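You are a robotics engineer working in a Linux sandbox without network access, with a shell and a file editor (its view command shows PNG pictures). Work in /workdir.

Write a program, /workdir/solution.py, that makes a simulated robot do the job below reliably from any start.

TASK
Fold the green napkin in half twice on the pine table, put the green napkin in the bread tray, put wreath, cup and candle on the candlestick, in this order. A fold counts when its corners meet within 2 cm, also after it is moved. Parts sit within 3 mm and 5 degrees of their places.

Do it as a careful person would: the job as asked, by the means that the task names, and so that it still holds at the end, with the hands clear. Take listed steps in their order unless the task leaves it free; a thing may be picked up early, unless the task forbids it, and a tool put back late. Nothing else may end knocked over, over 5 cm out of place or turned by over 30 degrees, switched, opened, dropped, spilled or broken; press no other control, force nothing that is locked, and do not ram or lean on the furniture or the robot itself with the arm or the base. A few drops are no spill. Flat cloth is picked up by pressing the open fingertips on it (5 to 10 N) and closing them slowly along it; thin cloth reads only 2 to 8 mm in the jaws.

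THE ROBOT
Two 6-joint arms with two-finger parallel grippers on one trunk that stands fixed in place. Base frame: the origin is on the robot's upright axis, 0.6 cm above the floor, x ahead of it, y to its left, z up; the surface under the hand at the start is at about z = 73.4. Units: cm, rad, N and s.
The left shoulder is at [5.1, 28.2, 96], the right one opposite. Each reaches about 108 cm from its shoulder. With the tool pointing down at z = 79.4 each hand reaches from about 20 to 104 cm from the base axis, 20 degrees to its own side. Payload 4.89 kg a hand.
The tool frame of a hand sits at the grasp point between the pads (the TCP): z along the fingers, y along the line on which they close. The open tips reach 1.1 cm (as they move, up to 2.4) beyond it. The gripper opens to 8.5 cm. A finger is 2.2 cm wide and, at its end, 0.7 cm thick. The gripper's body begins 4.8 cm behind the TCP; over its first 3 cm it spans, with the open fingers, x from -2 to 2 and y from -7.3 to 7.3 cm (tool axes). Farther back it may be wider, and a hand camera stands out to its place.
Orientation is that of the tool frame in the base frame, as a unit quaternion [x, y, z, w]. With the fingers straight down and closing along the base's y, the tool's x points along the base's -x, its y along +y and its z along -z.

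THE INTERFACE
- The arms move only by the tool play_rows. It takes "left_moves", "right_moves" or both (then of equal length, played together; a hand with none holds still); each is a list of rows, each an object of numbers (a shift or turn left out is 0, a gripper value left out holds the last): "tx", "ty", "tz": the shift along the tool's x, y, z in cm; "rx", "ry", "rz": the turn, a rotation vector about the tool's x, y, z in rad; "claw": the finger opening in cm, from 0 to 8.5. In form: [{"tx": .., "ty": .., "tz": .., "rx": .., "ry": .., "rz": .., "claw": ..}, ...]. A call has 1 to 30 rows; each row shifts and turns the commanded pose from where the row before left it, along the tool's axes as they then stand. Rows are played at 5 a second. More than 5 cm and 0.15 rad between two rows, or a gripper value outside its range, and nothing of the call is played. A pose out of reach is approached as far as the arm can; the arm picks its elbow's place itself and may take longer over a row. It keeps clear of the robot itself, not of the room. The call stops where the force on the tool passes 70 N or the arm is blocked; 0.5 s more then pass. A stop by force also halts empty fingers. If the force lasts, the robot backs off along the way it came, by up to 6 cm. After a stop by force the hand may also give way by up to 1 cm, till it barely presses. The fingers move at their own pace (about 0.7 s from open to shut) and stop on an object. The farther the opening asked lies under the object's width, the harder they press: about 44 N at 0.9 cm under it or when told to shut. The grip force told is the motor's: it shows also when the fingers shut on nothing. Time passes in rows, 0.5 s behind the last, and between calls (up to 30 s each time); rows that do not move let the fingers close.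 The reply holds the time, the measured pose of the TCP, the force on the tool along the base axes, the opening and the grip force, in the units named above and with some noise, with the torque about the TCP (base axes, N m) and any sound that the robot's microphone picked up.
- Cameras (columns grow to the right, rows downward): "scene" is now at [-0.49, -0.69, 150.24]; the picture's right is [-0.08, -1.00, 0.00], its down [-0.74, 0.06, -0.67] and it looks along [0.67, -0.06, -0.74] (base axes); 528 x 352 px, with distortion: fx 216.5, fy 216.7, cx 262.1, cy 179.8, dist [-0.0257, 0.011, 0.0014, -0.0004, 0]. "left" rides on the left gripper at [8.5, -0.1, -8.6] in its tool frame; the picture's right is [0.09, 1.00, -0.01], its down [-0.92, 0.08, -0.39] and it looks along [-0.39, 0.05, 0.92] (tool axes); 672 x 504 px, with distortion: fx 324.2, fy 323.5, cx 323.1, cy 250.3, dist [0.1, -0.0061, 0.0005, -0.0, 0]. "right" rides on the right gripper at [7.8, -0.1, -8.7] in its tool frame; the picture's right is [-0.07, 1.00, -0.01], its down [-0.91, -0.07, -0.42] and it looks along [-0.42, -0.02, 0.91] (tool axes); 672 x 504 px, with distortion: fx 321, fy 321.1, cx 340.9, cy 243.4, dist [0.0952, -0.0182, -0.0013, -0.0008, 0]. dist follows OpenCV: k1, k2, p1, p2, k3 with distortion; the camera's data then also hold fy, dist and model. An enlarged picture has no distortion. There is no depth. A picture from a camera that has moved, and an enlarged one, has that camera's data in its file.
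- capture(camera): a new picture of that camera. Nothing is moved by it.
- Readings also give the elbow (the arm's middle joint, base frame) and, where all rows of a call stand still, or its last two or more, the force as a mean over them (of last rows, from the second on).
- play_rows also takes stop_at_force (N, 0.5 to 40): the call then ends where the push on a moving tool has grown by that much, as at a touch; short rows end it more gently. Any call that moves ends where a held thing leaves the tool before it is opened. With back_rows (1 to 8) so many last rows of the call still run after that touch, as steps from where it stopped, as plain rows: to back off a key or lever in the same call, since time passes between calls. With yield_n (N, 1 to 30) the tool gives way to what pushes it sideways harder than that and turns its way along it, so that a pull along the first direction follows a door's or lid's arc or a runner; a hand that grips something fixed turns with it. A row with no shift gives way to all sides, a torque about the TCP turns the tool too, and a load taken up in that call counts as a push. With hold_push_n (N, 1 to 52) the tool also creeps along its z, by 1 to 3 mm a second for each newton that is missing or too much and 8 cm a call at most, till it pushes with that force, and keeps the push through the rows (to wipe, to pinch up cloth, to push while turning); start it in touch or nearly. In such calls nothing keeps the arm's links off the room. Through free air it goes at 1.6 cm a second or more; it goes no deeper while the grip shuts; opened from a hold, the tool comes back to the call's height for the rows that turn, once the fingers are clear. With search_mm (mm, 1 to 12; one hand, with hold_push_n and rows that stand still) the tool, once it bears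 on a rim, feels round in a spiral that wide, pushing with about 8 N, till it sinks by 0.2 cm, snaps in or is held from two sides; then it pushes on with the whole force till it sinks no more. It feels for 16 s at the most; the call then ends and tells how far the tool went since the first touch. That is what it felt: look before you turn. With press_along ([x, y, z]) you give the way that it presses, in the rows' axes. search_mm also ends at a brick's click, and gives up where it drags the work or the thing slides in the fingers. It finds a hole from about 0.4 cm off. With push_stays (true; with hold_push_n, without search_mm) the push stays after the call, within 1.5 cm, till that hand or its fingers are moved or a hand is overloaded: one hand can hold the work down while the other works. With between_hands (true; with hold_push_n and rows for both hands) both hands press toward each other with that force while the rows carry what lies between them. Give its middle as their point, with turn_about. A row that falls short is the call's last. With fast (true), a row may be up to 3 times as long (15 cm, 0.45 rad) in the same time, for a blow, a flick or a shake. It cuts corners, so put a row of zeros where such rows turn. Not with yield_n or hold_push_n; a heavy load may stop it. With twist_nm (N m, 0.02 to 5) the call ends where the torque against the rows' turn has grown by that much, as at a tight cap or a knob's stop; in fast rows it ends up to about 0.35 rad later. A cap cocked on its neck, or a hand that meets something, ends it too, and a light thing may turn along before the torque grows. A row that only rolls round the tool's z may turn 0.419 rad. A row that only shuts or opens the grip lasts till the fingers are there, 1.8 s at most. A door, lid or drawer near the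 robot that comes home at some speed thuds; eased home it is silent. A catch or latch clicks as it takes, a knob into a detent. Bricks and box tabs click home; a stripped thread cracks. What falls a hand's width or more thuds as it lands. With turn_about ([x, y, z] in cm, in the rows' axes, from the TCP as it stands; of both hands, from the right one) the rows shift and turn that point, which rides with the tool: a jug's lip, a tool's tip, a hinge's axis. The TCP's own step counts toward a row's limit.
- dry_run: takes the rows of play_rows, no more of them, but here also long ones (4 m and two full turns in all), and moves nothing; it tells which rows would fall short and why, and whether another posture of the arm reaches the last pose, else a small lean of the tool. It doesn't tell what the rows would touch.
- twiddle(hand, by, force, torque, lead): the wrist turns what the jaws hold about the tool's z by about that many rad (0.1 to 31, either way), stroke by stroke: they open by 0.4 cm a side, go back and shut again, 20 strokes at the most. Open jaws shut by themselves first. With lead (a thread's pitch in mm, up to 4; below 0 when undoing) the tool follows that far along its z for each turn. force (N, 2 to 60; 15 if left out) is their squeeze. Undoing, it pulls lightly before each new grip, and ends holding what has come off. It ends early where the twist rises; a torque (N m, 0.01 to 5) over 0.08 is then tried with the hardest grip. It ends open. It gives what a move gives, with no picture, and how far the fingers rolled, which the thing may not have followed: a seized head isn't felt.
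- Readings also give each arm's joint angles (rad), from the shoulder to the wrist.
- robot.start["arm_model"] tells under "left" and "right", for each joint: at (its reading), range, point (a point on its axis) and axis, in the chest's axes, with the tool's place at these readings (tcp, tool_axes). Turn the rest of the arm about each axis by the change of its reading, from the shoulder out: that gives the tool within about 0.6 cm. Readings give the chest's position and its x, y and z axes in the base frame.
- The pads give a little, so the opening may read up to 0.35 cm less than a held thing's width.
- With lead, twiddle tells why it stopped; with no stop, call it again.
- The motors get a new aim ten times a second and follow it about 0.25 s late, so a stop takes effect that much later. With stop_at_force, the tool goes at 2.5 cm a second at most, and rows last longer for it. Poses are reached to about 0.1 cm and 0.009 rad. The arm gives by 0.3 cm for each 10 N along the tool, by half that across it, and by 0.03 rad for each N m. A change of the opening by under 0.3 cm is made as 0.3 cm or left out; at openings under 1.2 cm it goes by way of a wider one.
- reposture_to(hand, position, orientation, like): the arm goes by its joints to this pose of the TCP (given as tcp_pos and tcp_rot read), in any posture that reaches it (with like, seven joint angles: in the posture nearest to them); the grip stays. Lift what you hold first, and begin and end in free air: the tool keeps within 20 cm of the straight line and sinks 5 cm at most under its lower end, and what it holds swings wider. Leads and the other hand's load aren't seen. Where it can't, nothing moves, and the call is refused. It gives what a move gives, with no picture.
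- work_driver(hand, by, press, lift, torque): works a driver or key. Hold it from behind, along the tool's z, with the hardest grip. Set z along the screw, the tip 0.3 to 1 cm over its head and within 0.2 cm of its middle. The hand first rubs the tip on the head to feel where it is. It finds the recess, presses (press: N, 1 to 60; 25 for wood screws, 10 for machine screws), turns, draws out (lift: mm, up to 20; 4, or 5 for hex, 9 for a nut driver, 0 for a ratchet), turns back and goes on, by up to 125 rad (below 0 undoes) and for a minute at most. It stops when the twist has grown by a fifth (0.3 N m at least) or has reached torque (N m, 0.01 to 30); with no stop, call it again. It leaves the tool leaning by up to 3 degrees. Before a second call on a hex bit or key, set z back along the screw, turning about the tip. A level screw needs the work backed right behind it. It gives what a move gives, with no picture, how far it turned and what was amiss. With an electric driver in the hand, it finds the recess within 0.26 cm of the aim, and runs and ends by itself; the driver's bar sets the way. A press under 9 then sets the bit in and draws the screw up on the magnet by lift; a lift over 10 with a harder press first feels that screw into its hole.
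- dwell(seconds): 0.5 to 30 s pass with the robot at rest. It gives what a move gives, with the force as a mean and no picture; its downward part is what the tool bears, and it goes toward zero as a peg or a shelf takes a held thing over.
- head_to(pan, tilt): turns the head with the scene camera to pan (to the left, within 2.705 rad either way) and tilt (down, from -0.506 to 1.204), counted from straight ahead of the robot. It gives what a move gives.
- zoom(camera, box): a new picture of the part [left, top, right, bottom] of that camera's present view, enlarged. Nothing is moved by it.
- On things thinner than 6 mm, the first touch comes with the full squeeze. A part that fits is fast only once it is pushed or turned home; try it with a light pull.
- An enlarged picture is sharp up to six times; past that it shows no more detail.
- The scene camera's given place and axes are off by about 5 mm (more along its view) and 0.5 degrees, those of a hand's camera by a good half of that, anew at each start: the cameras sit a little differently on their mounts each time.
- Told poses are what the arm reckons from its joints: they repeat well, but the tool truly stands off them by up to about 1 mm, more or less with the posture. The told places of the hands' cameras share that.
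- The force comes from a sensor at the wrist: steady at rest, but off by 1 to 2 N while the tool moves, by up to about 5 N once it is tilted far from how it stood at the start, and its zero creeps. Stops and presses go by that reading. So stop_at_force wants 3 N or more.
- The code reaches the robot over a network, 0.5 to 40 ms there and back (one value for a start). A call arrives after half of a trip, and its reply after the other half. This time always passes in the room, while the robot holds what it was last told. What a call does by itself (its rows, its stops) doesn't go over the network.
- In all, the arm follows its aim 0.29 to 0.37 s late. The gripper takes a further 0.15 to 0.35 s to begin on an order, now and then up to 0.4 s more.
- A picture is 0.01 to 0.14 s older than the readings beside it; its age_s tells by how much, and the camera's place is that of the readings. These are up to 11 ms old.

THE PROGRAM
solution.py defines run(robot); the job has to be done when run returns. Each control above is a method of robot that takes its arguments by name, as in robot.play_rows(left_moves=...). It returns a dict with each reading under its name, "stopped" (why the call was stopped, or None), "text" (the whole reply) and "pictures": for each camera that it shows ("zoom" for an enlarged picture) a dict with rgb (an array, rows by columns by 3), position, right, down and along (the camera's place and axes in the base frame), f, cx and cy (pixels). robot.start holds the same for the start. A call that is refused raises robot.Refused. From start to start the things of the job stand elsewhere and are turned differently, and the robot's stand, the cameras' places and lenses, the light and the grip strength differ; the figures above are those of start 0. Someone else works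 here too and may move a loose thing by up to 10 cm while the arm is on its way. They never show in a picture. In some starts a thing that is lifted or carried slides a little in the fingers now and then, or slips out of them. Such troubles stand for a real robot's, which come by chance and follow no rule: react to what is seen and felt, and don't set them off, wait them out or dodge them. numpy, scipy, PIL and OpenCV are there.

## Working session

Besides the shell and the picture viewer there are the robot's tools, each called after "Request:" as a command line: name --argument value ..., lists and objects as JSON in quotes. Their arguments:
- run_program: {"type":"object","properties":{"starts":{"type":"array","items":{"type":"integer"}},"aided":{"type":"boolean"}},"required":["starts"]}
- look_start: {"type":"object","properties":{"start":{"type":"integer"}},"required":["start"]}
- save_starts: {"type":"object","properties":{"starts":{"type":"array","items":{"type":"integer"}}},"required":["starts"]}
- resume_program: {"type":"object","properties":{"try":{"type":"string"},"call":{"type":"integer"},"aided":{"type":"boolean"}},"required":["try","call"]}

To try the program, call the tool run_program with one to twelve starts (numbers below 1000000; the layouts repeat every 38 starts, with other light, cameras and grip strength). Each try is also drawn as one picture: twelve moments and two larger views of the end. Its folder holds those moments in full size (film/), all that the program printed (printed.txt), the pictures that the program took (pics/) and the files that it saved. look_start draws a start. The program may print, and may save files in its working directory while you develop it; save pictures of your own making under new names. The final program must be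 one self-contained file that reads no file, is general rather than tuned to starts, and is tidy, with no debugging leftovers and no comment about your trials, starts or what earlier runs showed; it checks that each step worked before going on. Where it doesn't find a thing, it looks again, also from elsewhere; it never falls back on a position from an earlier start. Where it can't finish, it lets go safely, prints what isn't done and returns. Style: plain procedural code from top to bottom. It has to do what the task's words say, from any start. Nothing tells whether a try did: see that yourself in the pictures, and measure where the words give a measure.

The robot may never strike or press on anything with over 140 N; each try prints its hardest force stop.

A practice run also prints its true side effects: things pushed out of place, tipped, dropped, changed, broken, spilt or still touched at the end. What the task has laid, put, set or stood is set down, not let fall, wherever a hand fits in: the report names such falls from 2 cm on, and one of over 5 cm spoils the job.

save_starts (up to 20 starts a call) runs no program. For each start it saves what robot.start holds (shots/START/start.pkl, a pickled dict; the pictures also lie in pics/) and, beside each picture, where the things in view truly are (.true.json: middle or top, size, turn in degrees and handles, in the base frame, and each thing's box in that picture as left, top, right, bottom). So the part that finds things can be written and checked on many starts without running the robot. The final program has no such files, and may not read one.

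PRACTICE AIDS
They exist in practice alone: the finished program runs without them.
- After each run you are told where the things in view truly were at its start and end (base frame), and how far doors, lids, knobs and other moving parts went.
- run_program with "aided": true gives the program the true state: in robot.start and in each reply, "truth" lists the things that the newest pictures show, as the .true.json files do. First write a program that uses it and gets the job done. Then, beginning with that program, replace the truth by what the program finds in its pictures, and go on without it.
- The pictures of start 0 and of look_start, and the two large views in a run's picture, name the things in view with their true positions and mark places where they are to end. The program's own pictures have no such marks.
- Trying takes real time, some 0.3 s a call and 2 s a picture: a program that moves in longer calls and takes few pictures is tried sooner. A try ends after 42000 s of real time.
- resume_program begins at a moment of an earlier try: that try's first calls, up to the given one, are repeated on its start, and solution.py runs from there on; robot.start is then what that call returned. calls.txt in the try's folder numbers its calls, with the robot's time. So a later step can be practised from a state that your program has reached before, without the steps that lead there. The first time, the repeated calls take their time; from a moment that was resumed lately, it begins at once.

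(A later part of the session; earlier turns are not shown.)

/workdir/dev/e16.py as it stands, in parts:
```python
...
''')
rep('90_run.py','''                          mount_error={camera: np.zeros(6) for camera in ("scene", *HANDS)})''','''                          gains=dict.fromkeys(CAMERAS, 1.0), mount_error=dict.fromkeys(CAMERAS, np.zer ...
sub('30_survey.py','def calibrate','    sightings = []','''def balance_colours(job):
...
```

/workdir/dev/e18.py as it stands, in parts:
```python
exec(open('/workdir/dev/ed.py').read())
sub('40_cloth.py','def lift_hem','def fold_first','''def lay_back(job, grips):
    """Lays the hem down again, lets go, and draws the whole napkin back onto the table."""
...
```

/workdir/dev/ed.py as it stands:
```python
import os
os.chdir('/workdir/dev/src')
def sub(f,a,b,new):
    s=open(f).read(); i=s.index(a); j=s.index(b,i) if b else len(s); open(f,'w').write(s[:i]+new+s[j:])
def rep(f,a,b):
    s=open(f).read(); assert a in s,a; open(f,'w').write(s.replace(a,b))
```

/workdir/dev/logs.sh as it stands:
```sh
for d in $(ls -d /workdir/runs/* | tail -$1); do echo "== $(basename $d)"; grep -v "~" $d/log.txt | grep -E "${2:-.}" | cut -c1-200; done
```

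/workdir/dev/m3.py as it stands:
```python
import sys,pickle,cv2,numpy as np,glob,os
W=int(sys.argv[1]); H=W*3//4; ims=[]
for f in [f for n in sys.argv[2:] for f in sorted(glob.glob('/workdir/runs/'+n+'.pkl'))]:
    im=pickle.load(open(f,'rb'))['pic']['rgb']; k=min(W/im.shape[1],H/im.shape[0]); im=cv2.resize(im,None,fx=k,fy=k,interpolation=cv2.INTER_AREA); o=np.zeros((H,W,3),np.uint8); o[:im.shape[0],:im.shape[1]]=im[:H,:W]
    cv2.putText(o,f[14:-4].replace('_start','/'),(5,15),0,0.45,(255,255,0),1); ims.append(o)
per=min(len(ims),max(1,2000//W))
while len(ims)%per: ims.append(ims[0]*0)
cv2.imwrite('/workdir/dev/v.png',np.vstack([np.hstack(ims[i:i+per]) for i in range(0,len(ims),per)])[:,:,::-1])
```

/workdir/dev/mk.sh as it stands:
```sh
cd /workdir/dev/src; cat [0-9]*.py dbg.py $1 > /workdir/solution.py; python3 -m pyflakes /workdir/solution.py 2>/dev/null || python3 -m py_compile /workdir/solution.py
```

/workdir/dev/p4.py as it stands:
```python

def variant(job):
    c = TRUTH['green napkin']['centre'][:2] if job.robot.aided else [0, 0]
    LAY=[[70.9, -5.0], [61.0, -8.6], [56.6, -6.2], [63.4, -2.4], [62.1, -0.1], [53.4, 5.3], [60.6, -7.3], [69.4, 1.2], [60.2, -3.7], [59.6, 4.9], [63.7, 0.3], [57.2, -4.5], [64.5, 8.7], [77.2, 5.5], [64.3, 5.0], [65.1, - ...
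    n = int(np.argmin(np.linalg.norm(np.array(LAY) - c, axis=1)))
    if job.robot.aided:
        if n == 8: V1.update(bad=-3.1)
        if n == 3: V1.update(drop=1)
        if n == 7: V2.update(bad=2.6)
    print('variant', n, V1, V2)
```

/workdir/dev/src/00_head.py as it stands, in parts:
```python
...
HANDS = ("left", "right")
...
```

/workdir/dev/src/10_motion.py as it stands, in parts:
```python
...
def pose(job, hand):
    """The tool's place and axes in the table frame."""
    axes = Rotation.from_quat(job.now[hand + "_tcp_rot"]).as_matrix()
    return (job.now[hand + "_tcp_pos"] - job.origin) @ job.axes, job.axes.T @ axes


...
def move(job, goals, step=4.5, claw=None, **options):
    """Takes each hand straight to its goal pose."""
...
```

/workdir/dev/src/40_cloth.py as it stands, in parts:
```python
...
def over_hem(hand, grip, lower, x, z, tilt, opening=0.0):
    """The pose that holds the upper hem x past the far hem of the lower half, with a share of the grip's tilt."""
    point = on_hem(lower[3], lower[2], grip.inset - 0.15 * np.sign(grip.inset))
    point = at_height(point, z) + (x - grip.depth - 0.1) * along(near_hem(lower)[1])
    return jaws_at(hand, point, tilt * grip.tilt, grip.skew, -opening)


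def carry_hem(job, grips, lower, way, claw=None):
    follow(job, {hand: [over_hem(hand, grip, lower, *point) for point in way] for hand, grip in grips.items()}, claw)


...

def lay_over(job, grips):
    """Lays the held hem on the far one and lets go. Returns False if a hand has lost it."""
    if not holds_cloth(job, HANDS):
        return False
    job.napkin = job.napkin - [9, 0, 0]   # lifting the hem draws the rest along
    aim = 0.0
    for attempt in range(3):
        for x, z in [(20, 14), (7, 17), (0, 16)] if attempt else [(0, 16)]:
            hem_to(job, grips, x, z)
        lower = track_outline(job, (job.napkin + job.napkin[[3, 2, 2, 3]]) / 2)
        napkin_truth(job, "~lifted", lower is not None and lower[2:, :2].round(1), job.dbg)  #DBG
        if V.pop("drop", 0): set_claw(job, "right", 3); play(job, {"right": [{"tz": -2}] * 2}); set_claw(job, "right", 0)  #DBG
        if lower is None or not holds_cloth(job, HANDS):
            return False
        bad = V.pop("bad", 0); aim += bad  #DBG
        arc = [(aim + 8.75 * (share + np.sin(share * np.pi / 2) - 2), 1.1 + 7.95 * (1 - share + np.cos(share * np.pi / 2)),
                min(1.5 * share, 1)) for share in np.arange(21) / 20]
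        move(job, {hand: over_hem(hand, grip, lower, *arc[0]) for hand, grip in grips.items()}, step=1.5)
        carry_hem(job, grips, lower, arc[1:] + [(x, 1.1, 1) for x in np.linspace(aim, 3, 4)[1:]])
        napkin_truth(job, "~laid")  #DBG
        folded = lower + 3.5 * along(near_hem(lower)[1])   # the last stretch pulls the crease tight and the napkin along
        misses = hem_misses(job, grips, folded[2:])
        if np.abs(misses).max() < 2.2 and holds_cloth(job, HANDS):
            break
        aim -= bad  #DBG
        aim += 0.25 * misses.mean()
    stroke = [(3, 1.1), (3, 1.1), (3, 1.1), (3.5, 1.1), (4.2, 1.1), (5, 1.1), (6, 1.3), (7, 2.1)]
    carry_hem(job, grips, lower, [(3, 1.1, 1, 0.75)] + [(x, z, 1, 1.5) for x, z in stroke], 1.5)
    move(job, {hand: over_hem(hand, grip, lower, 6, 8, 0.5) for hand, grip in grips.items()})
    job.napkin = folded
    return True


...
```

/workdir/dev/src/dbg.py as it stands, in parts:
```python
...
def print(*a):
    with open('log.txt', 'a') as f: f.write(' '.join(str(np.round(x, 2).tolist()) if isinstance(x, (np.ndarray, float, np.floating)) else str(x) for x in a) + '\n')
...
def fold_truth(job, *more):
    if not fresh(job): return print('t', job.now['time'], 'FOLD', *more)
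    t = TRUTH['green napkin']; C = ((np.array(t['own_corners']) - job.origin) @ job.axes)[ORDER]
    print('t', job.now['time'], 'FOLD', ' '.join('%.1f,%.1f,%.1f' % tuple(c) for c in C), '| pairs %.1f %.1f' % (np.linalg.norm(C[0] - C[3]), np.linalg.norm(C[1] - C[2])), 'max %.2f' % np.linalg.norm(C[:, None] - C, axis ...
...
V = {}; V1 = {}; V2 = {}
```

```bash
cd /workdir/dev; head -48 /workdir/runs/029_start14/log.txt | cut -c1-200; grep -v '^ *File\|^    ' /workdir/runs/029_start3/log.txt | cut -c1-200; for s in 26 8 7 18 22 0; do echo == $s; grep -E "hem ahead|FOLD|ENDED|not seen|lost|in tray \(|offset|Stopped" /workdir/runs/029_start$s/log.txt | sed 's/FOLD.*|/FOLD/' | cut -c1-170; done
```

```text
variant 14 {} {}
  survey True [0.01, 0.03, 0.0] -0.59
calib 787 0.06 [40.03, 40.03, 40.09, 40.15] [[0.91, 1.09], [0.95, 1.02], [0.97, 0.96]]
t 26.9 ~slide 3.4,25.0 5.3,-14.9 45.2,-13.1 43.3,26.9 top 0.6 [[3.3, 24.9], [5.3, -15.0], [45.3, -13.1], [43.4, 26.9]] [112, 101, 97, 113]
t 43.0 ~slide 3.4,25.0 5.3,-14.9 45.2,-13.1 43.3,26.9 top 0.6 [[3.3, 24.9], [5.2, -15.0], [45.3, -13.1], [43.4, 26.9]] [87, 33, 33, 43]
  plan -0.05 -6.46 [0.0, 0.5] [0.0, 0.5] 20.38
t 49.0 ~slide -2.2,25.0 1.3,-13.3 37.4,-13.0 34.9,26.9 top 1.8 [[-4.6, 24.3], [-2.7, -13.4], [37.7, -12.2], [35.0, 26.6]] [0, 21, 33, 32]
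t 52.5 ~slide -2.2,25.0 1.3,-13.3 37.4,-13.0 34.9,26.9 top 1.8 [[-4.7, 24.1], [-2.6, -13.1], [37.7, -11.9], [35.0, 26.7]] [0, 26, 34, 30]
  plan -0.07 1.48 [0.33, -0.17] [0.0, 0.0] 2.89
t 58.5 ~slide -0.4,26.0 1.4,-12.3 37.6,-13.5 36.7,26.5 top 1.7 [[-2.9, 25.1], [-2.3, -12.1], [38.1, -12.6], [36.8, 26.3]] [0, 20, 32, 36]
  plan -0.03 0.41 [0.0, 0.0] [0.0, 0.0] 2.05
t 63.8 ~slide 0.1,26.2 1.3,-11.8 37.8,-13.7 37.3,26.3 top 1.7 [[-2.4, 25.4], [-2.1, -11.7], [38.2, -12.6], [37.4, 26.2]] [0, 18, 32, 36]
t 63.8 at edge 0.1,26.2 1.3,-11.8 37.8,-13.7 37.3,26.3 top 1.7 3
  grip left 23.35 2.39 0.1 -0.7
  grip right -9.71 2.15 0.0 -0.6
t 75.8 ~closed 0.1,26.2 1.3,-11.8 37.8,-13.7 37.3,26.3 top 1.7 0.0 0.0
t 84.5 drawn back 0.1,26.2 1.3,-11.8 37.8,-13.7 37.3,26.3 top 1.7 [[-2.3, 24.9], [-2.3, -11.5], [38.0, -13.6], [37.4, 26.4]] [0, 76, 110, 79]
  plan -0.04 6.28 [0.0, 0.0] [0.0, 0.0] 3.02
t 98.7 drawn back 7.6,28.0 4.9,-9.0 40.8,-14.6 44.7,24.9 top 1.9 [[8.2, 26.9], [5.2, -9.0], [41.8, -14.7], [45.0, 24.9]] [79, 86, 107, 98]
t 98.7 ~slide 7.6,28.0 4.9,-9.0 40.8,-14.6 44.7,24.9 top 1.9 [[8.3, 26.8], [5.4, -9.0], [41.7, -14.7], [45.0, 24.9]] [91, 85, 110, 95]
t 103.6 ~slide 7.6,28.0 4.9,-9.0 40.8,-14.6 44.7,24.9 top 1.9 [[7.8, 27.1], [6.6, -9.2], [42.1, -14.5], [44.8, 24.9]] [74, 31, 27, 45]
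  plan 0.06 -9.32 [2.5, 0.5] [0.0, 1.0] 22.79
t 110.5 ~slide -1.9,27.4 -0.7,-10.3 33.6,-11.5 34.1,27.5 top 1.6 [[-2.9, 26.6], [-1.2, -9.2], [34.5, -11.7], [34.2, 27.5]] [0, 28, 29, 40]
  plan -0.02 -0.14 [0.33, -0.33] [0.0, -0.5] 11.33
t 115.8 ~slide -1.8,27.3 -1.3,-10.3 33.5,-11.5 33.8,27.4 top 1.8 [[-3.2, 26.4], [-1.5, -9.3], [34.3, -11.8], [33.9, 27.5]] [0, 27, 30, 42]
  plan -0.03 0.13 [0.33, -0.33] [0.0, 0.0] 11.75
t 121.1 ~slide -1.4,27.8 -1.5,-9.7 33.2,-11.5 34.0,27.4 top 1.8 [[-3.0, 26.9], [-1.8, -8.8], [34.0, -12.1], [34.1, 27.5]] [0, 25, 29, 40]
  plan -0.01 0.15 [0.33, -0.33] [0.0, -0.5] 12.09
t 126.3 ~slide -1.6,27.4 -1.4,-10.1 33.4,-11.5 33.9,27.4 top 1.8 [[-3.1, 26.5], [-1.5, -9.1], [34.2, -12.1], [34.0, 27.4]] [0, 26, 29, 41]
  plan -0.02 0.08 [0.17, -0.17] [0.0, 0.0] 12.59
t 131.9 ~slide -1.5,27.7 -1.5,-9.7 33.2,-11.5 34.1,27.3 top 1.8 [[-2.8, 27.0], [-1.8, -8.7], [34.0, -12.3], [34.2, 27.4]] [0, 25, 28, 42]
t 131.9 at edge -1.5,27.7 -1.5,-9.7 33.2,-11.5 34.1,27.3 top 1.8 5
  grip left 25.01 2.73 0.2 -0.7
  grip right -6.68 1.85 0.0 -0.6
t 143.8 ~closed 0.6,27.8 -1.4,-9.2 32.8,-11.5 33.9,27.1 top 2.7 0.17 0.17
t 146.8 ~lifted -0.3,27.6 -0.8,-9.3 25.4,-10.6 23.4,28.5 top 18.4 [[26.1, -10.7], [23.7, 28.4]] [27, 31, 84, 44]
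t 154.4 ~laid 23.2,29.3 28.4,-10.8 28.0,-9.7 19.9,28.6 top 3.4
  hem ahead left 1 -1.94
  hem ahead right 1 -1.69
t 161.9 FOLD 26.0,27.1,3.3 29.5,-10.7,0.1 27.9,-10.0,0.1 20.1,28.4,0.1 | pairs 6.9 1.7 max 40.20 top 3.7 [-4.42, -3.67, -0.03, -1.16]
  far 33
t 161.9 ~slide 26.0,27.1 29.5,-10.7 27.9,-10.0 20.1,28.4 top 3.7 [[26.8, 29.8], [8.3, 25.6], [12.8, -9.5], [29.0, -10.5]] [60, 75, 57, 88]
t 166.9 ~slide 26.0,27.1 29.5,-10.7 27.9,-10.0 20.1,28.4 top 3.7 [[27.0, 30.0], [7.1, 25.2], [13.2, -11.2], [29.1, -10.5]] [44, 56, 57, 62]
  plan 1.52 -1.99 [8.83, 1.83] [0.0, -2.0] 29.4
t 177.1 ~slide -1.2,15.6 36.7,15.8 36.1,14.0 -2.7,8.5 top 3.2 [[-3.6, 15.4], [0.1, -4.5], [37.4, -0.7], [36.4, 15.0]] [0, 78, 34, 35]
  plan 0.01 -0.47 [0.33, 0.0] [0.0, 0.0] 1.87
t 182.3 ~slide -1.7,15.5 36.2,15.8 35.6,14.1 -3.0,8.3 top 3.2 [[-4.1, 15.3], [-0.3, -4.6], [37.2, -0.6], [35.7, 15.1]] [0, 75, 36, 36]
  plan 0.0 -0.03 [0.67, 0.0] [0.0, 0.0] 2.32
variant 3 {'drop': 1} {}
  survey True [0.02, -0.01, 0.0] -0.32
calib 808 0.03 [39.98, 40.05, 40.03, 40.03] [[1.03, 0.98], [0.99, 0.95], [0.98, 0.99]]
t 25.7 ~slide 5.0,24.8 4.9,-15.2 45.0,-15.2 45.0,24.8 top 0.0 [[5.1, 24.8], [5.1, -15.2], [45.1, -15.2], [45.1, 24.8]] [114, 106, 97, 105]
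t 41.4 ~slide 5.0,24.8 4.9,-15.2 45.0,-15.2 45.0,24.8 top 0.0 [[5.0, 24.8], [5.0, -15.2], [45.1, -15.2], [45.1, 24.9]] [84, 46, 33, 37]
  plan -0.0 -7.22 [0.0, 0.0] [0.0, 0.0] 0.01
t 47.6 ~slide -1.7,24.9 -2.0,-15.1 37.9,-15.4 38.2,24.6 top 0.0 [[-1.8, 24.9], [-2.1, -15.1], [37.9, -15.4], [38.3, 24.6]] [0, 36, 33, 33]
t 47.6 at edge -1.7,24.9 -2.0,-15.1 37.9,-15.4 38.2,24.6 top 0.0 1
  grip left 22.93 1.8 0.0 -0.3
  grip right -13.14 2.08 0.0 -0.7
t 59.5 ~closed -0.9,24.4 -1.1,-14.5 37.9,-15.4 38.2,24.6 top 2.1 0.12 0.16
t 62.4 ~lifted -0.6,24.4 -0.5,-14.3 29.4,-15.2 29.5,24.8 top 17.8 [[29.5, -15.2], [29.5, 24.8]] [37, 51, 72, 71]
t 78.4 drawn back -8.2,23.4 -2.0,-7.3 25.1,-13.3 30.0,25.4 top 4.0 [[-9.2, 30.1], [-14.7, -7.9], [25.1, -13.3], [30.3, 23.8]] [0, 63, 77, 23]
  plan 0.16 18.71 [5.0, -2.5] [0.0, -2.5] 205.65
t 95.3 drawn back 6.8,24.7 5.7,-12.4 45.6,-12.7 44.9,27.3 top 2.6 [[5.9, 25.5], [5.9, -12.9], [45.9, -12.8], [45.1, 27.4]] [85, 97, 102, 76]
t 95.3 ~slide 6.8,24.7 5.7,-12.4 45.6,-12.7 44.9,27.3 top 2.6 [[6.1, 25.4], [5.8, -12.9], [45.9, -12.8], [45.1, 27.5]] [87, 98, 99, 77]
t 100.2 ~slide 6.8,24.7 5.7,-12.4 45.6,-12.7 44.9,27.3 top 2.6 [[6.1, 24.9], [5.6, -12.8], [46.0, -12.8], [45.0, 28.1]] [74, 47, 31, 29]
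  plan -0.08 -8.06 [0.0, -1.5] [0.0, -1.5] 2.96
t 106.5 ~slide -0.3,24.3 -2.9,-12.3 36.8,-15.0 38.4,25.1 top 2.5 [[-0.4, 24.9], [-3.3, -12.7], [37.1, -15.1], [38.7, 25.4]] [0, 36, 29, 35]
  plan -0.01 -0.39 [0.33, 0.0] [0.0, 0.0] 1.1
t 111.7 ~slide -0.4,24.7 -2.5,-12.1 36.3,-15.0 38.2,25.0 top 2.4 [[-0.7, 25.1], [-3.8, -12.6], [36.6, -15.1], [38.4, 25.3]] [0, 38, 29, 36]
  plan -0.01 0.0 [0.33, 0.0] [0.0, 0.0] 1.26
t 116.9 ~slide -0.7,24.6 -2.6,-12.1 36.3,-14.9 37.9,25.1 top 2.5 [[-0.9, 25.1], [-3.9, -12.6], [36.5, -15.1], [38.1, 25.4]] [0, 37, 29, 36]
  plan -0.01 0.17 [0.33, 0.0] [0.0, 0.0] 1.35
t 122.1 ~slide -0.2,24.9 -2.5,-12.0 36.4,-14.9 38.2,25.1 top 2.3 [[-0.7, 25.2], [-3.8, -12.5], [36.5, -15.1], [38.3, 25.4]] [0, 38, 29, 38]
  plan -0.0 0.04 [0.33, 0.0] [0.0, 0.0] 1.26
t 127.3 ~slide -0.3,25.0 -2.5,-12.0 36.4,-14.8 38.2,25.2 top 2.3 [[-0.7, 25.3], [-3.8, -12.5], [36.6, -15.1], [38.3, 25.5]] [0, 37, 30, 37]
  plan -0.0 0.05 [0.33, 0.0] [0.0, 0.0] 1.21
t 132.6 ~slide -0.3,25.1 -2.5,-11.9 36.3,-14.8 38.2,25.2 top 2.3 [[-0.7, 25.3], [-3.9, -12.5], [36.5, -15.0], [38.3, 25.5]] [0, 38, 29, 37]
  plan -0.0 0.1 [0.33, 0.0] [0.0, 0.0] 1.3
t 137.8 ~slide -0.3,25.0 -2.5,-12.0 36.4,-14.8 38.1,25.1 top 2.4 [[-0.7, 25.3], [-3.8, -12.5], [36.5, -15.1], [38.3, 25.5]] [0, 37, 29, 37]
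  plan -0.0 0.07 [0.33, 0.0] [0.0, 0.0] 1.31
t 143.0 ~slide -0.2,25.1 -2.5,-11.9 36.3,-14.8 38.2,25.2 top 2.3 [[-0.7, 25.4], [-3.9, -12.4], [36.4, -15.1], [38.3, 25.4]] [0, 37, 29, 39]
  plan -0.0 0.1 [0.33, 0.0] [0.0, 0.0] 1.35
Stopped because the napkin could not be brought to the table's edge. Not done: the first fold, the second fold, napkin in the tray, wreath on the candlestick, cup on the candlestick, candle in the can
Traceback (most recent call last):
RuntimeError: the napkin could not be brought to the table's edge

== 26
  hem ahead left 3 0.1
  hem ahead right 4 -0.36
t 83.0 FOLD pairs 1.1 0.7 max 40.01 top 1.2 [0.04, -0.12, -0.04, -0.09]
  hem ahead left 6 -0.86
  hem ahead right 11 -0.82
t 133.8 FOLD pairs 0.5 0.7 max 1.46 top 1.8 [0.18, -0.75, 0.07, -0.23]
  in tray (array([32.3, 13.1, 11.9, 31.1]), array([19.3, 18.8]))
t 184.2 FOLD pairs 0.6 0.4 max 1.17 top 3.9
  in tray (array([-2.6, -3.5, -4.1, -3.3]), array([20.8, 19.5]))
t 194.0 FOLD pairs 0.5 0.6 max 1.10 top 3.9
  offset [-0.11, -0.14, 0.0]
== 8
  hem ahead left 3 2.74
  hem ahead right 4 2.66
  hem ahead left 4 -0.63
  hem ahead right 4 -0.71
t 105.0 FOLD pairs 0.6 0.7 max 40.00 top 0.7 [0.01, -0.08, -0.14, -0.03]
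  hem ahead left 4 -2.2
  hem ahead right 7 -2.48
  hem ahead left 3 -2.8
  hem ahead right 5 -3.02
  hem ahead left 4 -2.17
  hem ahead right 6 -2.48
t 186.1 FOLD pairs 0.3 0.8 max 1.92 top 1.9 [0.26, 0.01, -0.04, -0.35]
  in tray (array([10.8, 10.8, 29.8, 29.8]), array([18.5, 19. ]))
t 241.6 FOLD pairs 0.7 0.7 max 2.22 top 4.0
  in tray (array([-3.9, -5.6, -5.4, -4.9]), array([20.5, 19.8]))
t 252.6 FOLD pairs 0.6 0.1 max 1.49 top 4.0
  offset [0.05, 0.01, 0.0]
  t 352.1 ENDED stopped in row 4 (left hand): it sank and bears again, or is held from two sides [] ['_run_code', '<module>', 'run', 'put_candle', 'push_candle_home']
== 7
  hem ahead left 3 0.64
  hem ahead right 3 0.45
t 80.6 FOLD pairs 1.9 1.0 max 39.96 top 1.5 [0.16, -0.08, -0.12, -0.23]
  hem ahead left 5 -3.05
  hem ahead right 7 -1.96
  hem ahead left 6 -0.81
  hem ahead right 13 -0.11
t 141.7 FOLD pairs 0.6 0.9 max 1.43 top 3.1 [-0.0, -1.55, 0.01, -0.35]
  in tray (array([10. , 10. , 28.8, 28.8]), array([17.8, 18.8]))
t 190.4 FOLD pairs 0.9 0.7 max 1.12 top 5.1
  in tray (array([-4.2, -5. , -5. , -4.2]), array([20.5, 19.5]))
t 200.2 FOLD pairs 0.9 0.7 max 1.17 top 5.1
  offset [-0.1, -0.12, 0.0]
== 18
  hem ahead left 4 -0.5
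  hem ahead right 3 -0.22
t 80.2 FOLD pairs 0.4 0.8 max 40.07 top 0.5 [0.19, -0.03, -0.15, -0.05]
  hem ahead left 7 -0.5
  hem ahead right 9 -0.01
t 126.7 FOLD pairs 0.2 0.9 max 0.86 top 2.0 [0.19, -0.14, -0.0, -0.33]
  in tray (array([11. , 11.4, 30.6, 30.2]), array([18.5, 19.2]))
t 176.1 FOLD pairs 0.3 1.4 max 1.78 top 4.7
  in tray (array([-3.6, -5.1, -3.9, -3.7]), array([21. , 19.7]))
t 186.0 FOLD pairs 0.3 0.7 max 1.04 top 4.7
  offset [0.17, 0.08, 0.0]
  t 236.8 ENDED stopped in row 5 (left hand): the held thing left the tool; the commanded pose i [] ['fit_ring', 'pick_ring', 'rise', 'move', 'follow']
  t 316.7 ENDED stopped in row 4 (left hand): it sank and bears again, or is held from two sides [] ['_run_code', '<module>', 'run', 'put_candle', 'push_candle_home']
== 22
  hem ahead left 3 0.38
  hem ahead right 3 0.23
t 77.6 FOLD pairs 1.1 1.1 max 39.99 top 1.1 [0.04, -0.17, -0.07, -0.06]
  hem ahead left 7 -0.52
  hem ahead right 10 -1.12
t 127.3 FOLD pairs 0.9 0.6 max 0.99 top 2.0 [0.18, -0.43, 0.34, -1.01]
  in tray (array([13.5, 13.5, 32.9, 32.8]), array([17.9, 19.4]))
t 177.1 FOLD pairs 1.2 0.7 max 1.17 top 3.8
  in tray (array([-2.5, -3.9, -4.4, -3.7]), array([21.1, 19.9]))
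t 186.9 FOLD pairs 1.3 0.6 max 1.30 top 3.8
  offset [0.12, 0.09, 0.0]
== 0
  hem ahead left 5 0.11
  hem ahead right 4 -0.28
t 75.8 FOLD pairs 1.0 1.1 max 40.04 top 0.7 [0.1, -0.17, -0.12, -0.04]
  hem ahead left 6 -1.13
  hem ahead right 11 -0.27
t 122.4 FOLD pairs 0.4 1.1 max 1.13 top 2.7 [0.11, -0.88, 0.1, -0.55]
  in tray (array([12.3, 12.3, 31.5, 31.5]), array([18.8, 19.2]))
t 173.1 FOLD pairs 0.4 0.9 max 1.22 top 4.6
  in tray (array([-2.8, -3.6, -3.3, -2.9]), array([21.5, 19.5]))
t 183.0 FOLD pairs 0.5 0.8 max 1.01 top 4.6
  offset [0.15, 0.15, 0.0]
  offset [-0.14, 0.14, 0.0]
  t 297.6 ENDED stopped in row 4 (left hand): it sank and bears again, or is held from two sides [] ['_run_code', '<module>', 'run', 'put_candle', 'push_candle_home']
```

```bash
cd /workdir/dev && grep -E "at edge|closed|lifted|laid|FOLD|grip [lr]|ahead" /workdir/runs/029_start8/log.txt | cut -c1-170; grep -E "at edge|closed|lifted|laid|FOLD|grip [lr]|ahead" /workdir/runs/029_start7/log.txt | cut -c1-170; sh logs.sh 14 'RESULT wreath|offset|RESULT cup' | cut -c1-100
```

```text
t 59.9 at edge -2.2,17.8 -1.6,-22.1 38.3,-21.4 37.7,18.6 top 0.2 3
  grip left 15.98 2.24 0.1 -0.7
  grip right -20.09 1.75 0.3 -0.7
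t 71.8 ~closed -1.2,17.4 -0.7,-21.0 38.4,-21.4 37.6,18.6 top 2.3 0.17 0.12
t 74.7 ~lifted -0.7,17.5 -0.5,-21.0 29.5,-21.6 29.0,18.4 top 18.2 [[29.5, -21.6], [29.0, 18.4]] [13, 35, 81, 58]
t 82.2 ~laid 31.1,18.0 31.7,-20.7 35.9,-21.4 35.4,18.6 top 2.8
  hem ahead left 3 2.74
  hem ahead right 4 2.66
t 89.9 ~lifted -0.6,17.4 -0.5,-21.0 28.8,-21.6 28.2,18.4 top 18.0 [[28.8, -21.6], [28.1, 18.4]] [2, 36, 84, 58]
t 97.8 ~laid 30.1,18.0 31.1,-20.6 32.1,-21.4 31.1,18.5 top 2.7
  hem ahead left 4 -0.63
  hem ahead right 4 -0.71
t 105.0 FOLD 30.9,18.0,0.1 31.6,-20.9,0.1 32.0,-21.4,0.1 31.2,18.5,0.1 | pairs 0.6 0.7 max 40.00 top 0.7 [0.01, -0.08, -0.14, -0.03]
t 125.2 at edge -1.5,5.0 37.2,4.6 37.9,5.0 -2.0,5.2 top 0.8 2
  grip left 2.84 2.16 -0.15 -0.7
  grip right -10.36 2.22 -0.15 -0.7
t 138.8 ~closed -0.6,4.8 37.1,3.7 37.8,4.2 -0.9,4.9 top 2.4 0.17 0.17
t 141.7 ~lifted -0.5,4.9 27.8,5.0 28.4,5.7 -0.6,4.9 top 18.1 [[28.8, -14.4], [28.3, 5.5]] [8, 80, 96, 76]
t 149.3 ~laid 30.0,5.4 29.3,5.0 29.8,5.6 30.4,5.4 top 3.2
  hem ahead left 4 -2.2
  hem ahead right 7 -2.48
t 156.6 ~lifted -0.4,4.8 26.6,4.9 27.1,5.5 -0.6,4.9 top 18.0 [[27.5, -14.6], [27.0, 5.5]] [7, 82, 102, 76]
t 164.1 ~laid 28.6,5.2 27.3,5.0 27.8,5.5 29.0,5.3 top 3.1
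  hem ahead left 3 -2.8
  hem ahead right 5 -3.02
t 171.4 ~lifted -0.5,4.9 26.9,4.9 27.4,5.5 -0.6,4.9 top 18.0 [[27.7, -14.6], [27.3, 5.4]] [10, 80, 99, 77]
t 178.7 ~laid 29.0,5.1 28.4,5.0 28.9,5.5 29.4,5.1 top 3.1
  hem ahead left 4 -2.17
  hem ahead right 6 -2.48
t 186.1 FOLD 29.9,5.2,0.1 28.3,5.0,0.1 28.9,5.5,0.1 30.2,5.3,0.1 | pairs 0.3 0.8 max 1.92 top 1.9 [0.26, 0.01, -0.04, -0.35]
t 211.4 at edge -2.3,-4.7 -1.1,-5.6 -1.9,-5.7 -2.6,-4.6 top 1.9 2
t 220.9 closed -1.4,-4.2 -0.7,-5.4 -0.6,-5.7 -1.7,-4.3 top 3.4 0.19
t 238.0 ~laid 9.4,-31.7 9.3,-32.9 9.1,-33.2 9.2,-31.5 top 4.1
t 241.6 FOLD 8.8,-30.9,2.0 8.8,-32.2,1.5 8.5,-32.3,0.9 8.6,-31.0,2.7 | pairs 0.7 0.7 max 2.22 top 4.0
t 252.6 FOLD 8.7,-30.8,0.7 8.7,-32.1,0.8 8.6,-32.2,0.7 8.3,-30.8,1.1 | pairs 0.6 0.1 max 1.49 top 4.0
t 51.4 at edge -2.0,25.7 -2.1,-14.3 37.8,-14.3 37.8,25.6 top 0.1 2
  grip left 23.62 2.06 0.0 -0.5
  grip right -12.3 2.15 0.0 -0.5
t 62.7 ~closed -1.0,25.1 -1.2,-13.4 37.4,-14.7 37.8,25.4 top 2.6 0.17 0.17
t 65.5 ~lifted -0.7,25.0 -0.8,-13.4 28.8,-14.5 29.0,25.4 top 18.2 [[28.9, -14.6], [29.0, 25.4]] [33, 39, 73, 71]
t 73.1 ~laid 30.9,25.1 30.8,-14.0 33.0,-14.8 33.4,25.3 top 3.3
  hem ahead left 3 0.64
  hem ahead right 3 0.45
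t 80.6 FOLD 32.2,24.5,1.5 32.3,-14.1,0.1 33.0,-14.9,0.1 33.4,25.1,0.1 | pairs 1.9 1.0 max 39.96 top 1.5 [0.16, -0.08, -0.12, -0.23]
t 95.2 at edge -1.5,13.6 37.2,14.0 37.8,14.6 -1.7,14.8 top 1.6 1
  grip left 12.31 1.86 -0.15 -0.4
  grip right -0.89 2.02 -0.15 -0.4
t 108.8 ~closed -1.0,14.0 36.4,13.4 37.2,14.1 -0.8,14.3 top 3.1 0.17 0.17
t 111.8 ~lifted -0.6,14.0 28.0,13.6 28.6,14.3 -0.5,14.3 top 18.5 [[28.8, -5.7], [28.6, 14.2]] [32, 69, 84, 80]
t 119.8 ~laid 30.4,13.5 28.5,14.3 29.1,15.0 30.3,13.9 top 3.7
  hem ahead left 5 -3.05
  hem ahead right 7 -1.96
t 127.0 ~lifted -0.6,14.0 26.0,13.0 26.7,13.6 -0.5,14.3 top 18.7 [[26.2, -6.4], [26.6, 13.6]] [46, 77, 88, 85]
t 134.2 ~laid 28.3,12.9 28.7,13.2 29.4,13.8 28.2,13.3 top 3.6
  hem ahead left 6 -0.81
  hem ahead right 13 -0.11
t 141.7 FOLD 30.0,12.6,0.1 28.7,13.2,0.1 29.4,13.8,0.1 29.6,13.1,0.2 | pairs 0.6 0.9 max 1.43 top 3.1 [-0.0, -1.55, 0.01, -0.35]
t 161.4 at edge -2.1,3.7 -1.5,2.5 -2.5,2.6 -2.0,3.2 top 3.1 1
t 170.7 closed -1.5,3.5 -1.1,2.6 -1.5,2.7 -1.5,3.0 top 2.9 0.21
t 187.8 ~laid 12.3,-22.0 12.0,-22.9 11.7,-22.5 11.9,-22.4 top 5.2
t 190.4 FOLD 11.6,-21.1,2.1 11.5,-22.2,2.0 11.0,-21.7,1.9 11.2,-21.9,2.3 | pairs 0.9 0.7 max 1.12 top 5.1
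t 200.2 FOLD 11.6,-20.9,0.9 11.3,-22.0,0.8 10.8,-21.5,0.7 11.0,-21.7,0.9 | pairs 0.9 0.7 max 1.17 top 5.1
== 027_start14
== 027_start16
  offset [-0.04, 0.11, 0.0]
  t 208.8 RESULT wreath [-0.01, 0.1] bottom/s 0.09 tilt 0 s 9.9
  t 235.9 RESULT cup [0.1, 0.01] bottom/s 0.74 tilt 0 s 9.9
== 027_start21
  offset [0.21, 0.12, 0.0]
  t 219.1 RESULT wreath [0.2, 0.1] bottom/s 0.1 tilt 0 s 9.8
  offset [0.01, -0.06, 0.0]
  t 235.3 RESULT wreath [0.1, -0.0] bottom/s 0.1 tilt 0 s 9.8
  t 263.5 RESULT cup [0.0, 0.0] bottom/s 0.74 tilt 0 s 9.8
== 027_start26
== 027_start33
  offset [-0.09, 0.2, 0.0]
  t 213.5 RESULT wreath [0.1, -0.1] bottom/s 0.09 tilt 0 s 9.7
  offset [-0.13, 0.3, 0.0]
  t 230.2 RESULT wreath [0.1, -0.1] bottom/s 0.09 tilt 0 s 9.7
  offset [-0.07, 0.23, 0.0]
  t 246.9 RESULT wreath [0.1, -0.1] bottom/s 0.09 tilt 0 s 9.7
  t 275.7 RESULT cup [0.0, -0.1] bottom/s 0.73 tilt 0 s 9.7
== 027_start8
== 029_start0
  offset [0.15, 0.15, 0.0]
  t 219.0 RESULT wreath [0.2, 0.01] bottom/s 0.1 tilt 0 s 9.8
  offset [-0.14, 0.14, 0.0]
  t 235.6 RESULT wreath [-0.1, -0.01] bottom/s 0.1 tilt 0 s 9.8
  t 265.7 RESULT cup [0.0, 0.0] bottom/s 0.74 tilt 0 s 9.8
== 029_start14
== 029_start18
  offset [0.17, 0.08, 0.0]
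  t 221.7 RESULT wreath [0.19, 0.11] bottom/s 0.1 tilt 0 s 9.6
  t 249.2 RESULT cup [-18.73, -3.33] bottom/s 0.0 tilt 0 s 9.6
  t 256.4 RESULT cup [-18.73, -3.33] bottom/s 0.0 tilt 0 s 9.6
  t 285.0 RESULT cup [-0.1, -0.01] bottom/s 0.74 tilt 0 s 9.6
== 029_start22
  offset [0.12, 0.09, 0.0]
  t 223.2 RESULT wreath [0.2, 0.02] bottom/s 0.09 tilt 0 s 9.6
  t 252.6 RESULT cup [0.01, -0.1] bottom/s 0.74 tilt 0 s 9.6
== 029_start26
  offset [-0.11, -0.14, 0.0]
  t 229.2 RESULT wreath [-0.01, -0.1] bottom/s 0.1 tilt 0 s 9.5
  t 260.6 RESULT cup [0.01, 0.1] bottom/s 0.74 tilt 0 s 9.5
== 029_start3
== 029_start7
  offset [-0.1, -0.12, 0.0]
  t 235.8 RESULT wreath [-0.1, -0.1] bottom/s 0.09 tilt 0 s 9.6
  t 269.1 RESULT cup [0.1, 0.0] bottom/s 0.74 tilt 0 s 9.6
== 029_start8
  offset [0.05, 0.01, 0.0]
  t 288.1 RESULT wreath [0.1, 0.0] bottom/s 0.09 tilt 0 s 9.6
  t 319.0 RESULT cup [-0.1, -0.0] bottom/s 0.74 tilt 0 s 9.6
```

```bash
cd /workdir/dev && ls /workdir/runs/029_start8 | grep -E "hem_m|put_in_tray" ; python3 m3.py 500 '029_start8/*hem_misses*' '029_start8/*put_in_tray_scene'
```

```text
038_hem_misses_left.pkl
039_hem_misses_right.pkl
043_hem_misses_left.pkl
044_hem_misses_right.pkl
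065_hem_misses_left.pkl
066_hem_misses_right.pkl
070_hem_misses_left.pkl
071_hem_misses_right.pkl
075_hem_misses_left.pkl
076_hem_misses_right.pkl
080_put_in_tray_scene.pkl
082_put_in_tray_scene.pkl
083_put_in_tray_scene.pkl
098_put_in_tray_scene.pkl
100_put_in_tray_scene.pkl
```

View /workdir/dev/v.png

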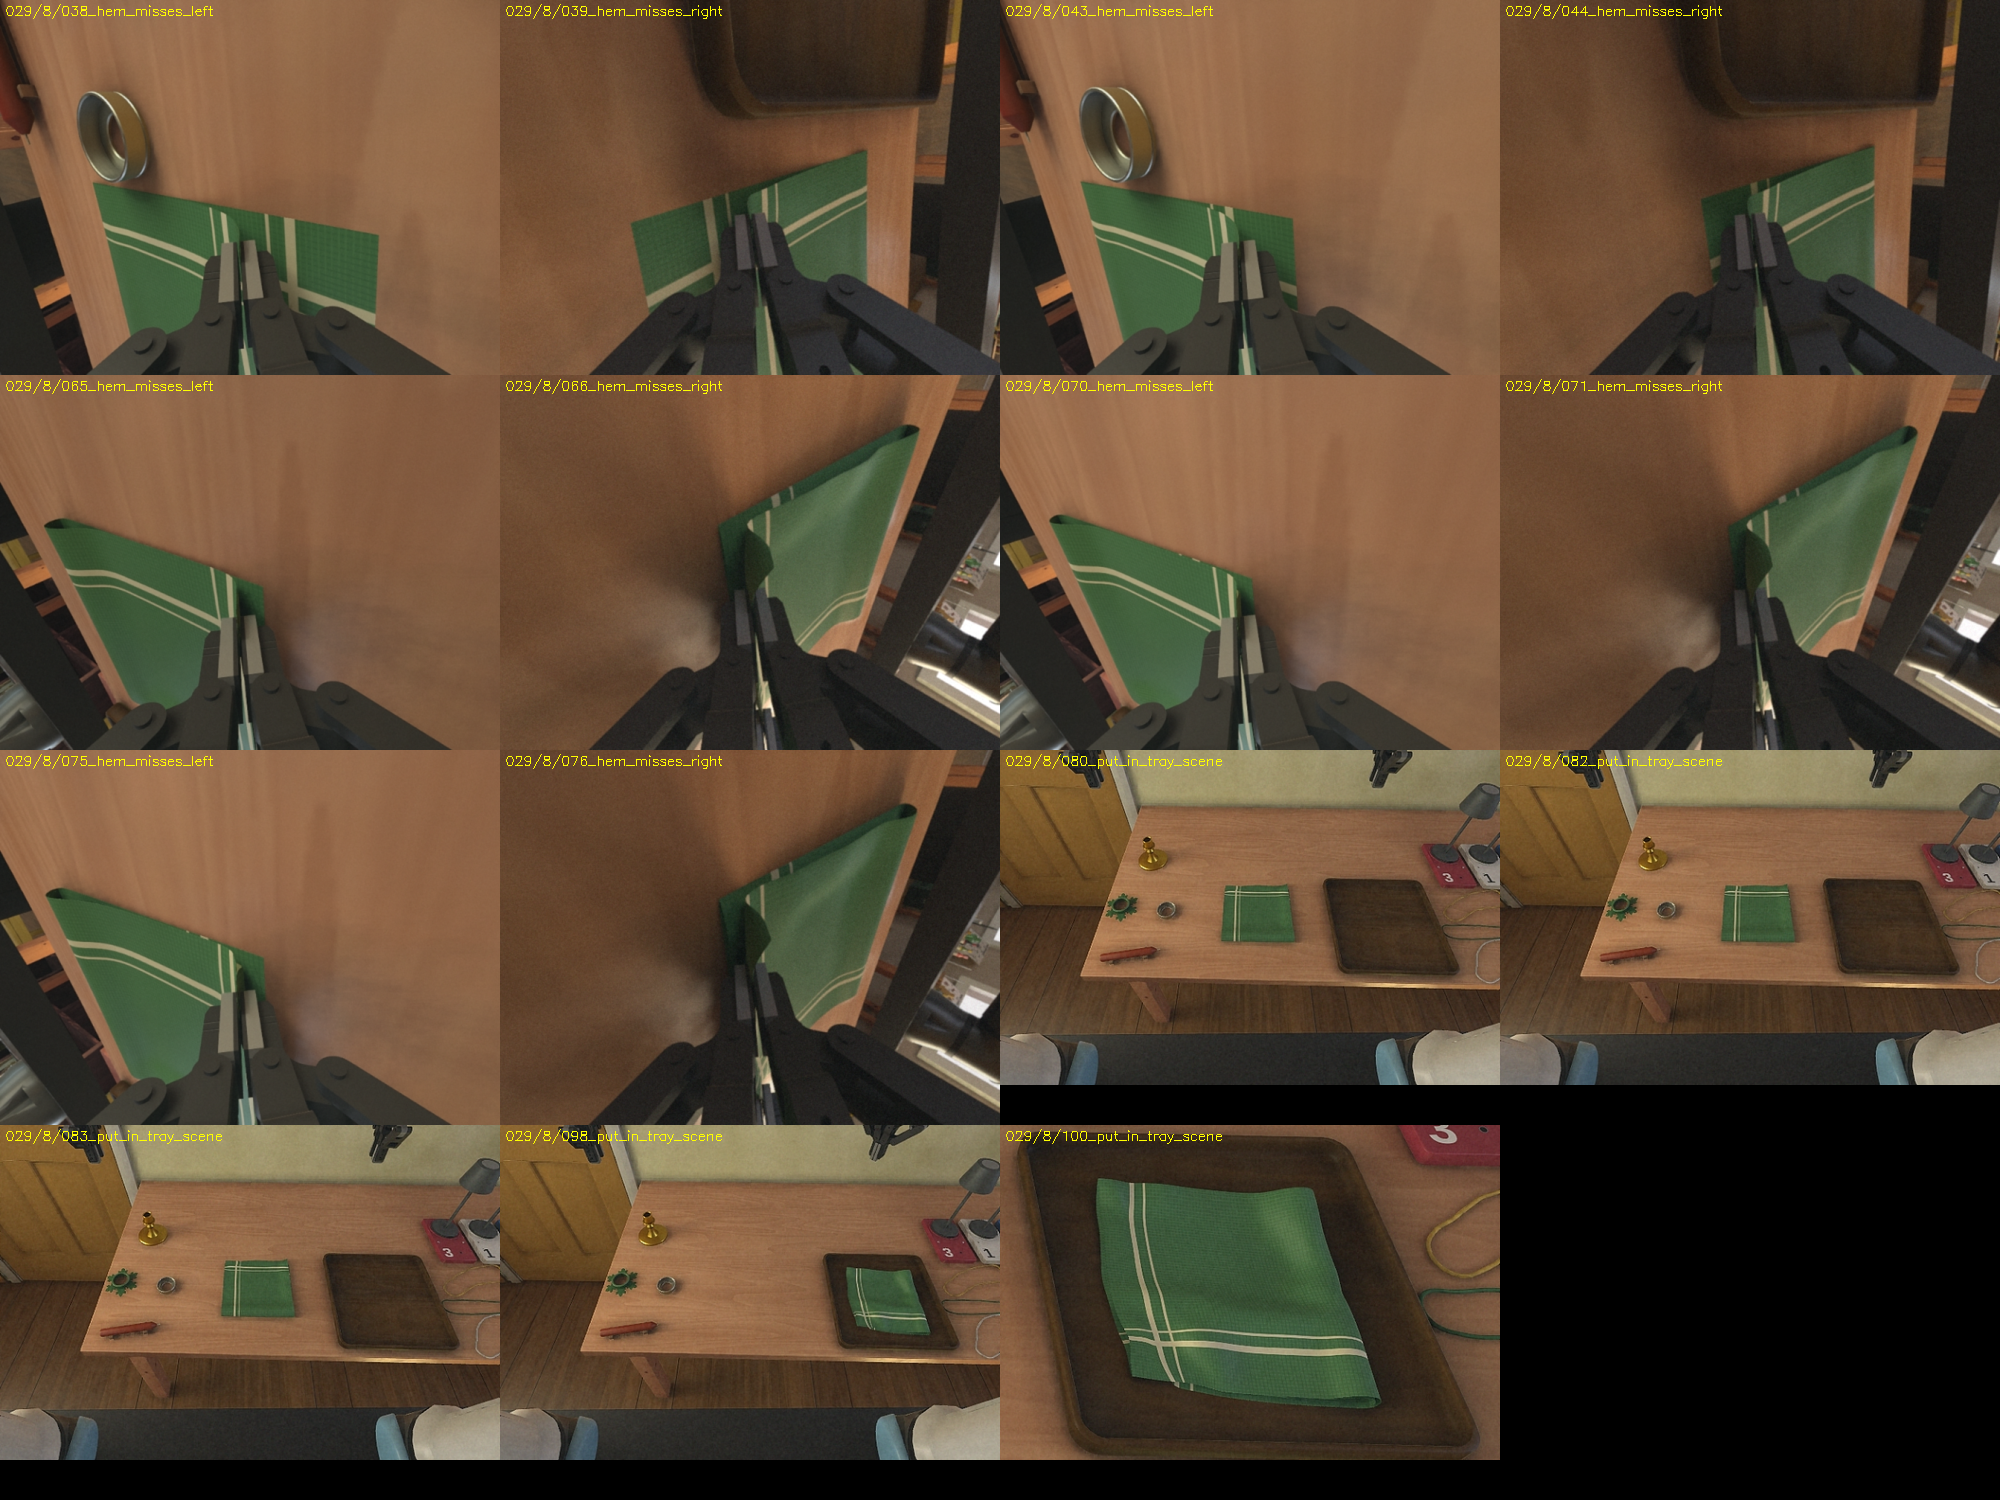

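```bash
cd /workdir/dev && cat > e19.py <<'E'
exec(open('/workdir/dev/ed.py').read())
sub('40_cloth.py','    stroke = [(3, 1.1), (3, 1.1)','    job.napkin = folded','''    let_go_of_hem(job, grips, lower)
''')
rep('40_cloth.py','def lay_over(job','''def let_go_of_hem(job, grips, lower):
    """Draws the fingers out from between the layers and pats the corners flat."""
    stroke = [(3, 1.1), (3, 1.1), (3, 1.1), (3.5, 1.1), (4.2, 1.1), (5, 1.1), (6, 1.3), (7, 2.1), (7.5, 4)]
    carry_hem(job, grips, lower, [(3, 1.1, 1, 0.75)] + [(x, z, 1, 1.5) for x, z in stroke], 1.5)
    fold_truth(job)  #DBG
    for grip in grips.values():
        grip.inset -= np.sign(grip.inset)
    carry_hem(job, grips, lower, [(x, 4.5, 1) for x in (6.5, 5, 4, 3.5)], 0)
    move(job, {hand: over_hem(hand, grip, lower, 4.2, 0, 1) for hand, grip in grips.items()}, step=0.4, stop_at_force=4)
    print("  pat", [(pose(job, h)[0] + 2.46 * pose(job, h)[1][:, 2]).round(1).tolist() for h in HANDS], [round(job.now[h + "_wrist_force"][2]) for h in HANDS])  #DBG
    move(job, {hand: over_hem(hand, grip, lower, 4.2, 8, 0.5) for hand, grip in grips.items()}, step=2)


def lay_over(job''')
rep('40_cloth.py','''    aim = 0.0
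''','''    aim = 0.0
    aim = V.get("aim", aim)  #DBG
''')
rep('40_cloth.py','''        if np.abs(misses).max() < 2.2''','''        if V.get("once"): break  #DBG
        if np.abs(misses).max() < 2.2''')
rep('90_run.py','''    try:
        while''','''    steps = steps[:V.get("steps", 7)]  #DBG
    try:
        while''')
E
python3 e19.py; python3 - <<'E'
s=open('/workdir/dev/p4.py').read(); i=s.index("        if n == 8"); j=s.index("    print(")
s=s[:i]+'''        k = [1, 2, 6, 9, 11, 12, 15, 17, 20, 24, 25, 27].index(n)
        V.update(steps=3, once=1); V1.update(aim=[-1.2, -0.6, 0.6, 1.2][k % 4]); V2.update(aim=[-1.6, -0.8, 0.6][k % 3])
'''+s[j:]
open('/workdir/dev/p4.py','w').write(s)
E
sh mk.sh ../p4.py
```

```text
(no output)
```

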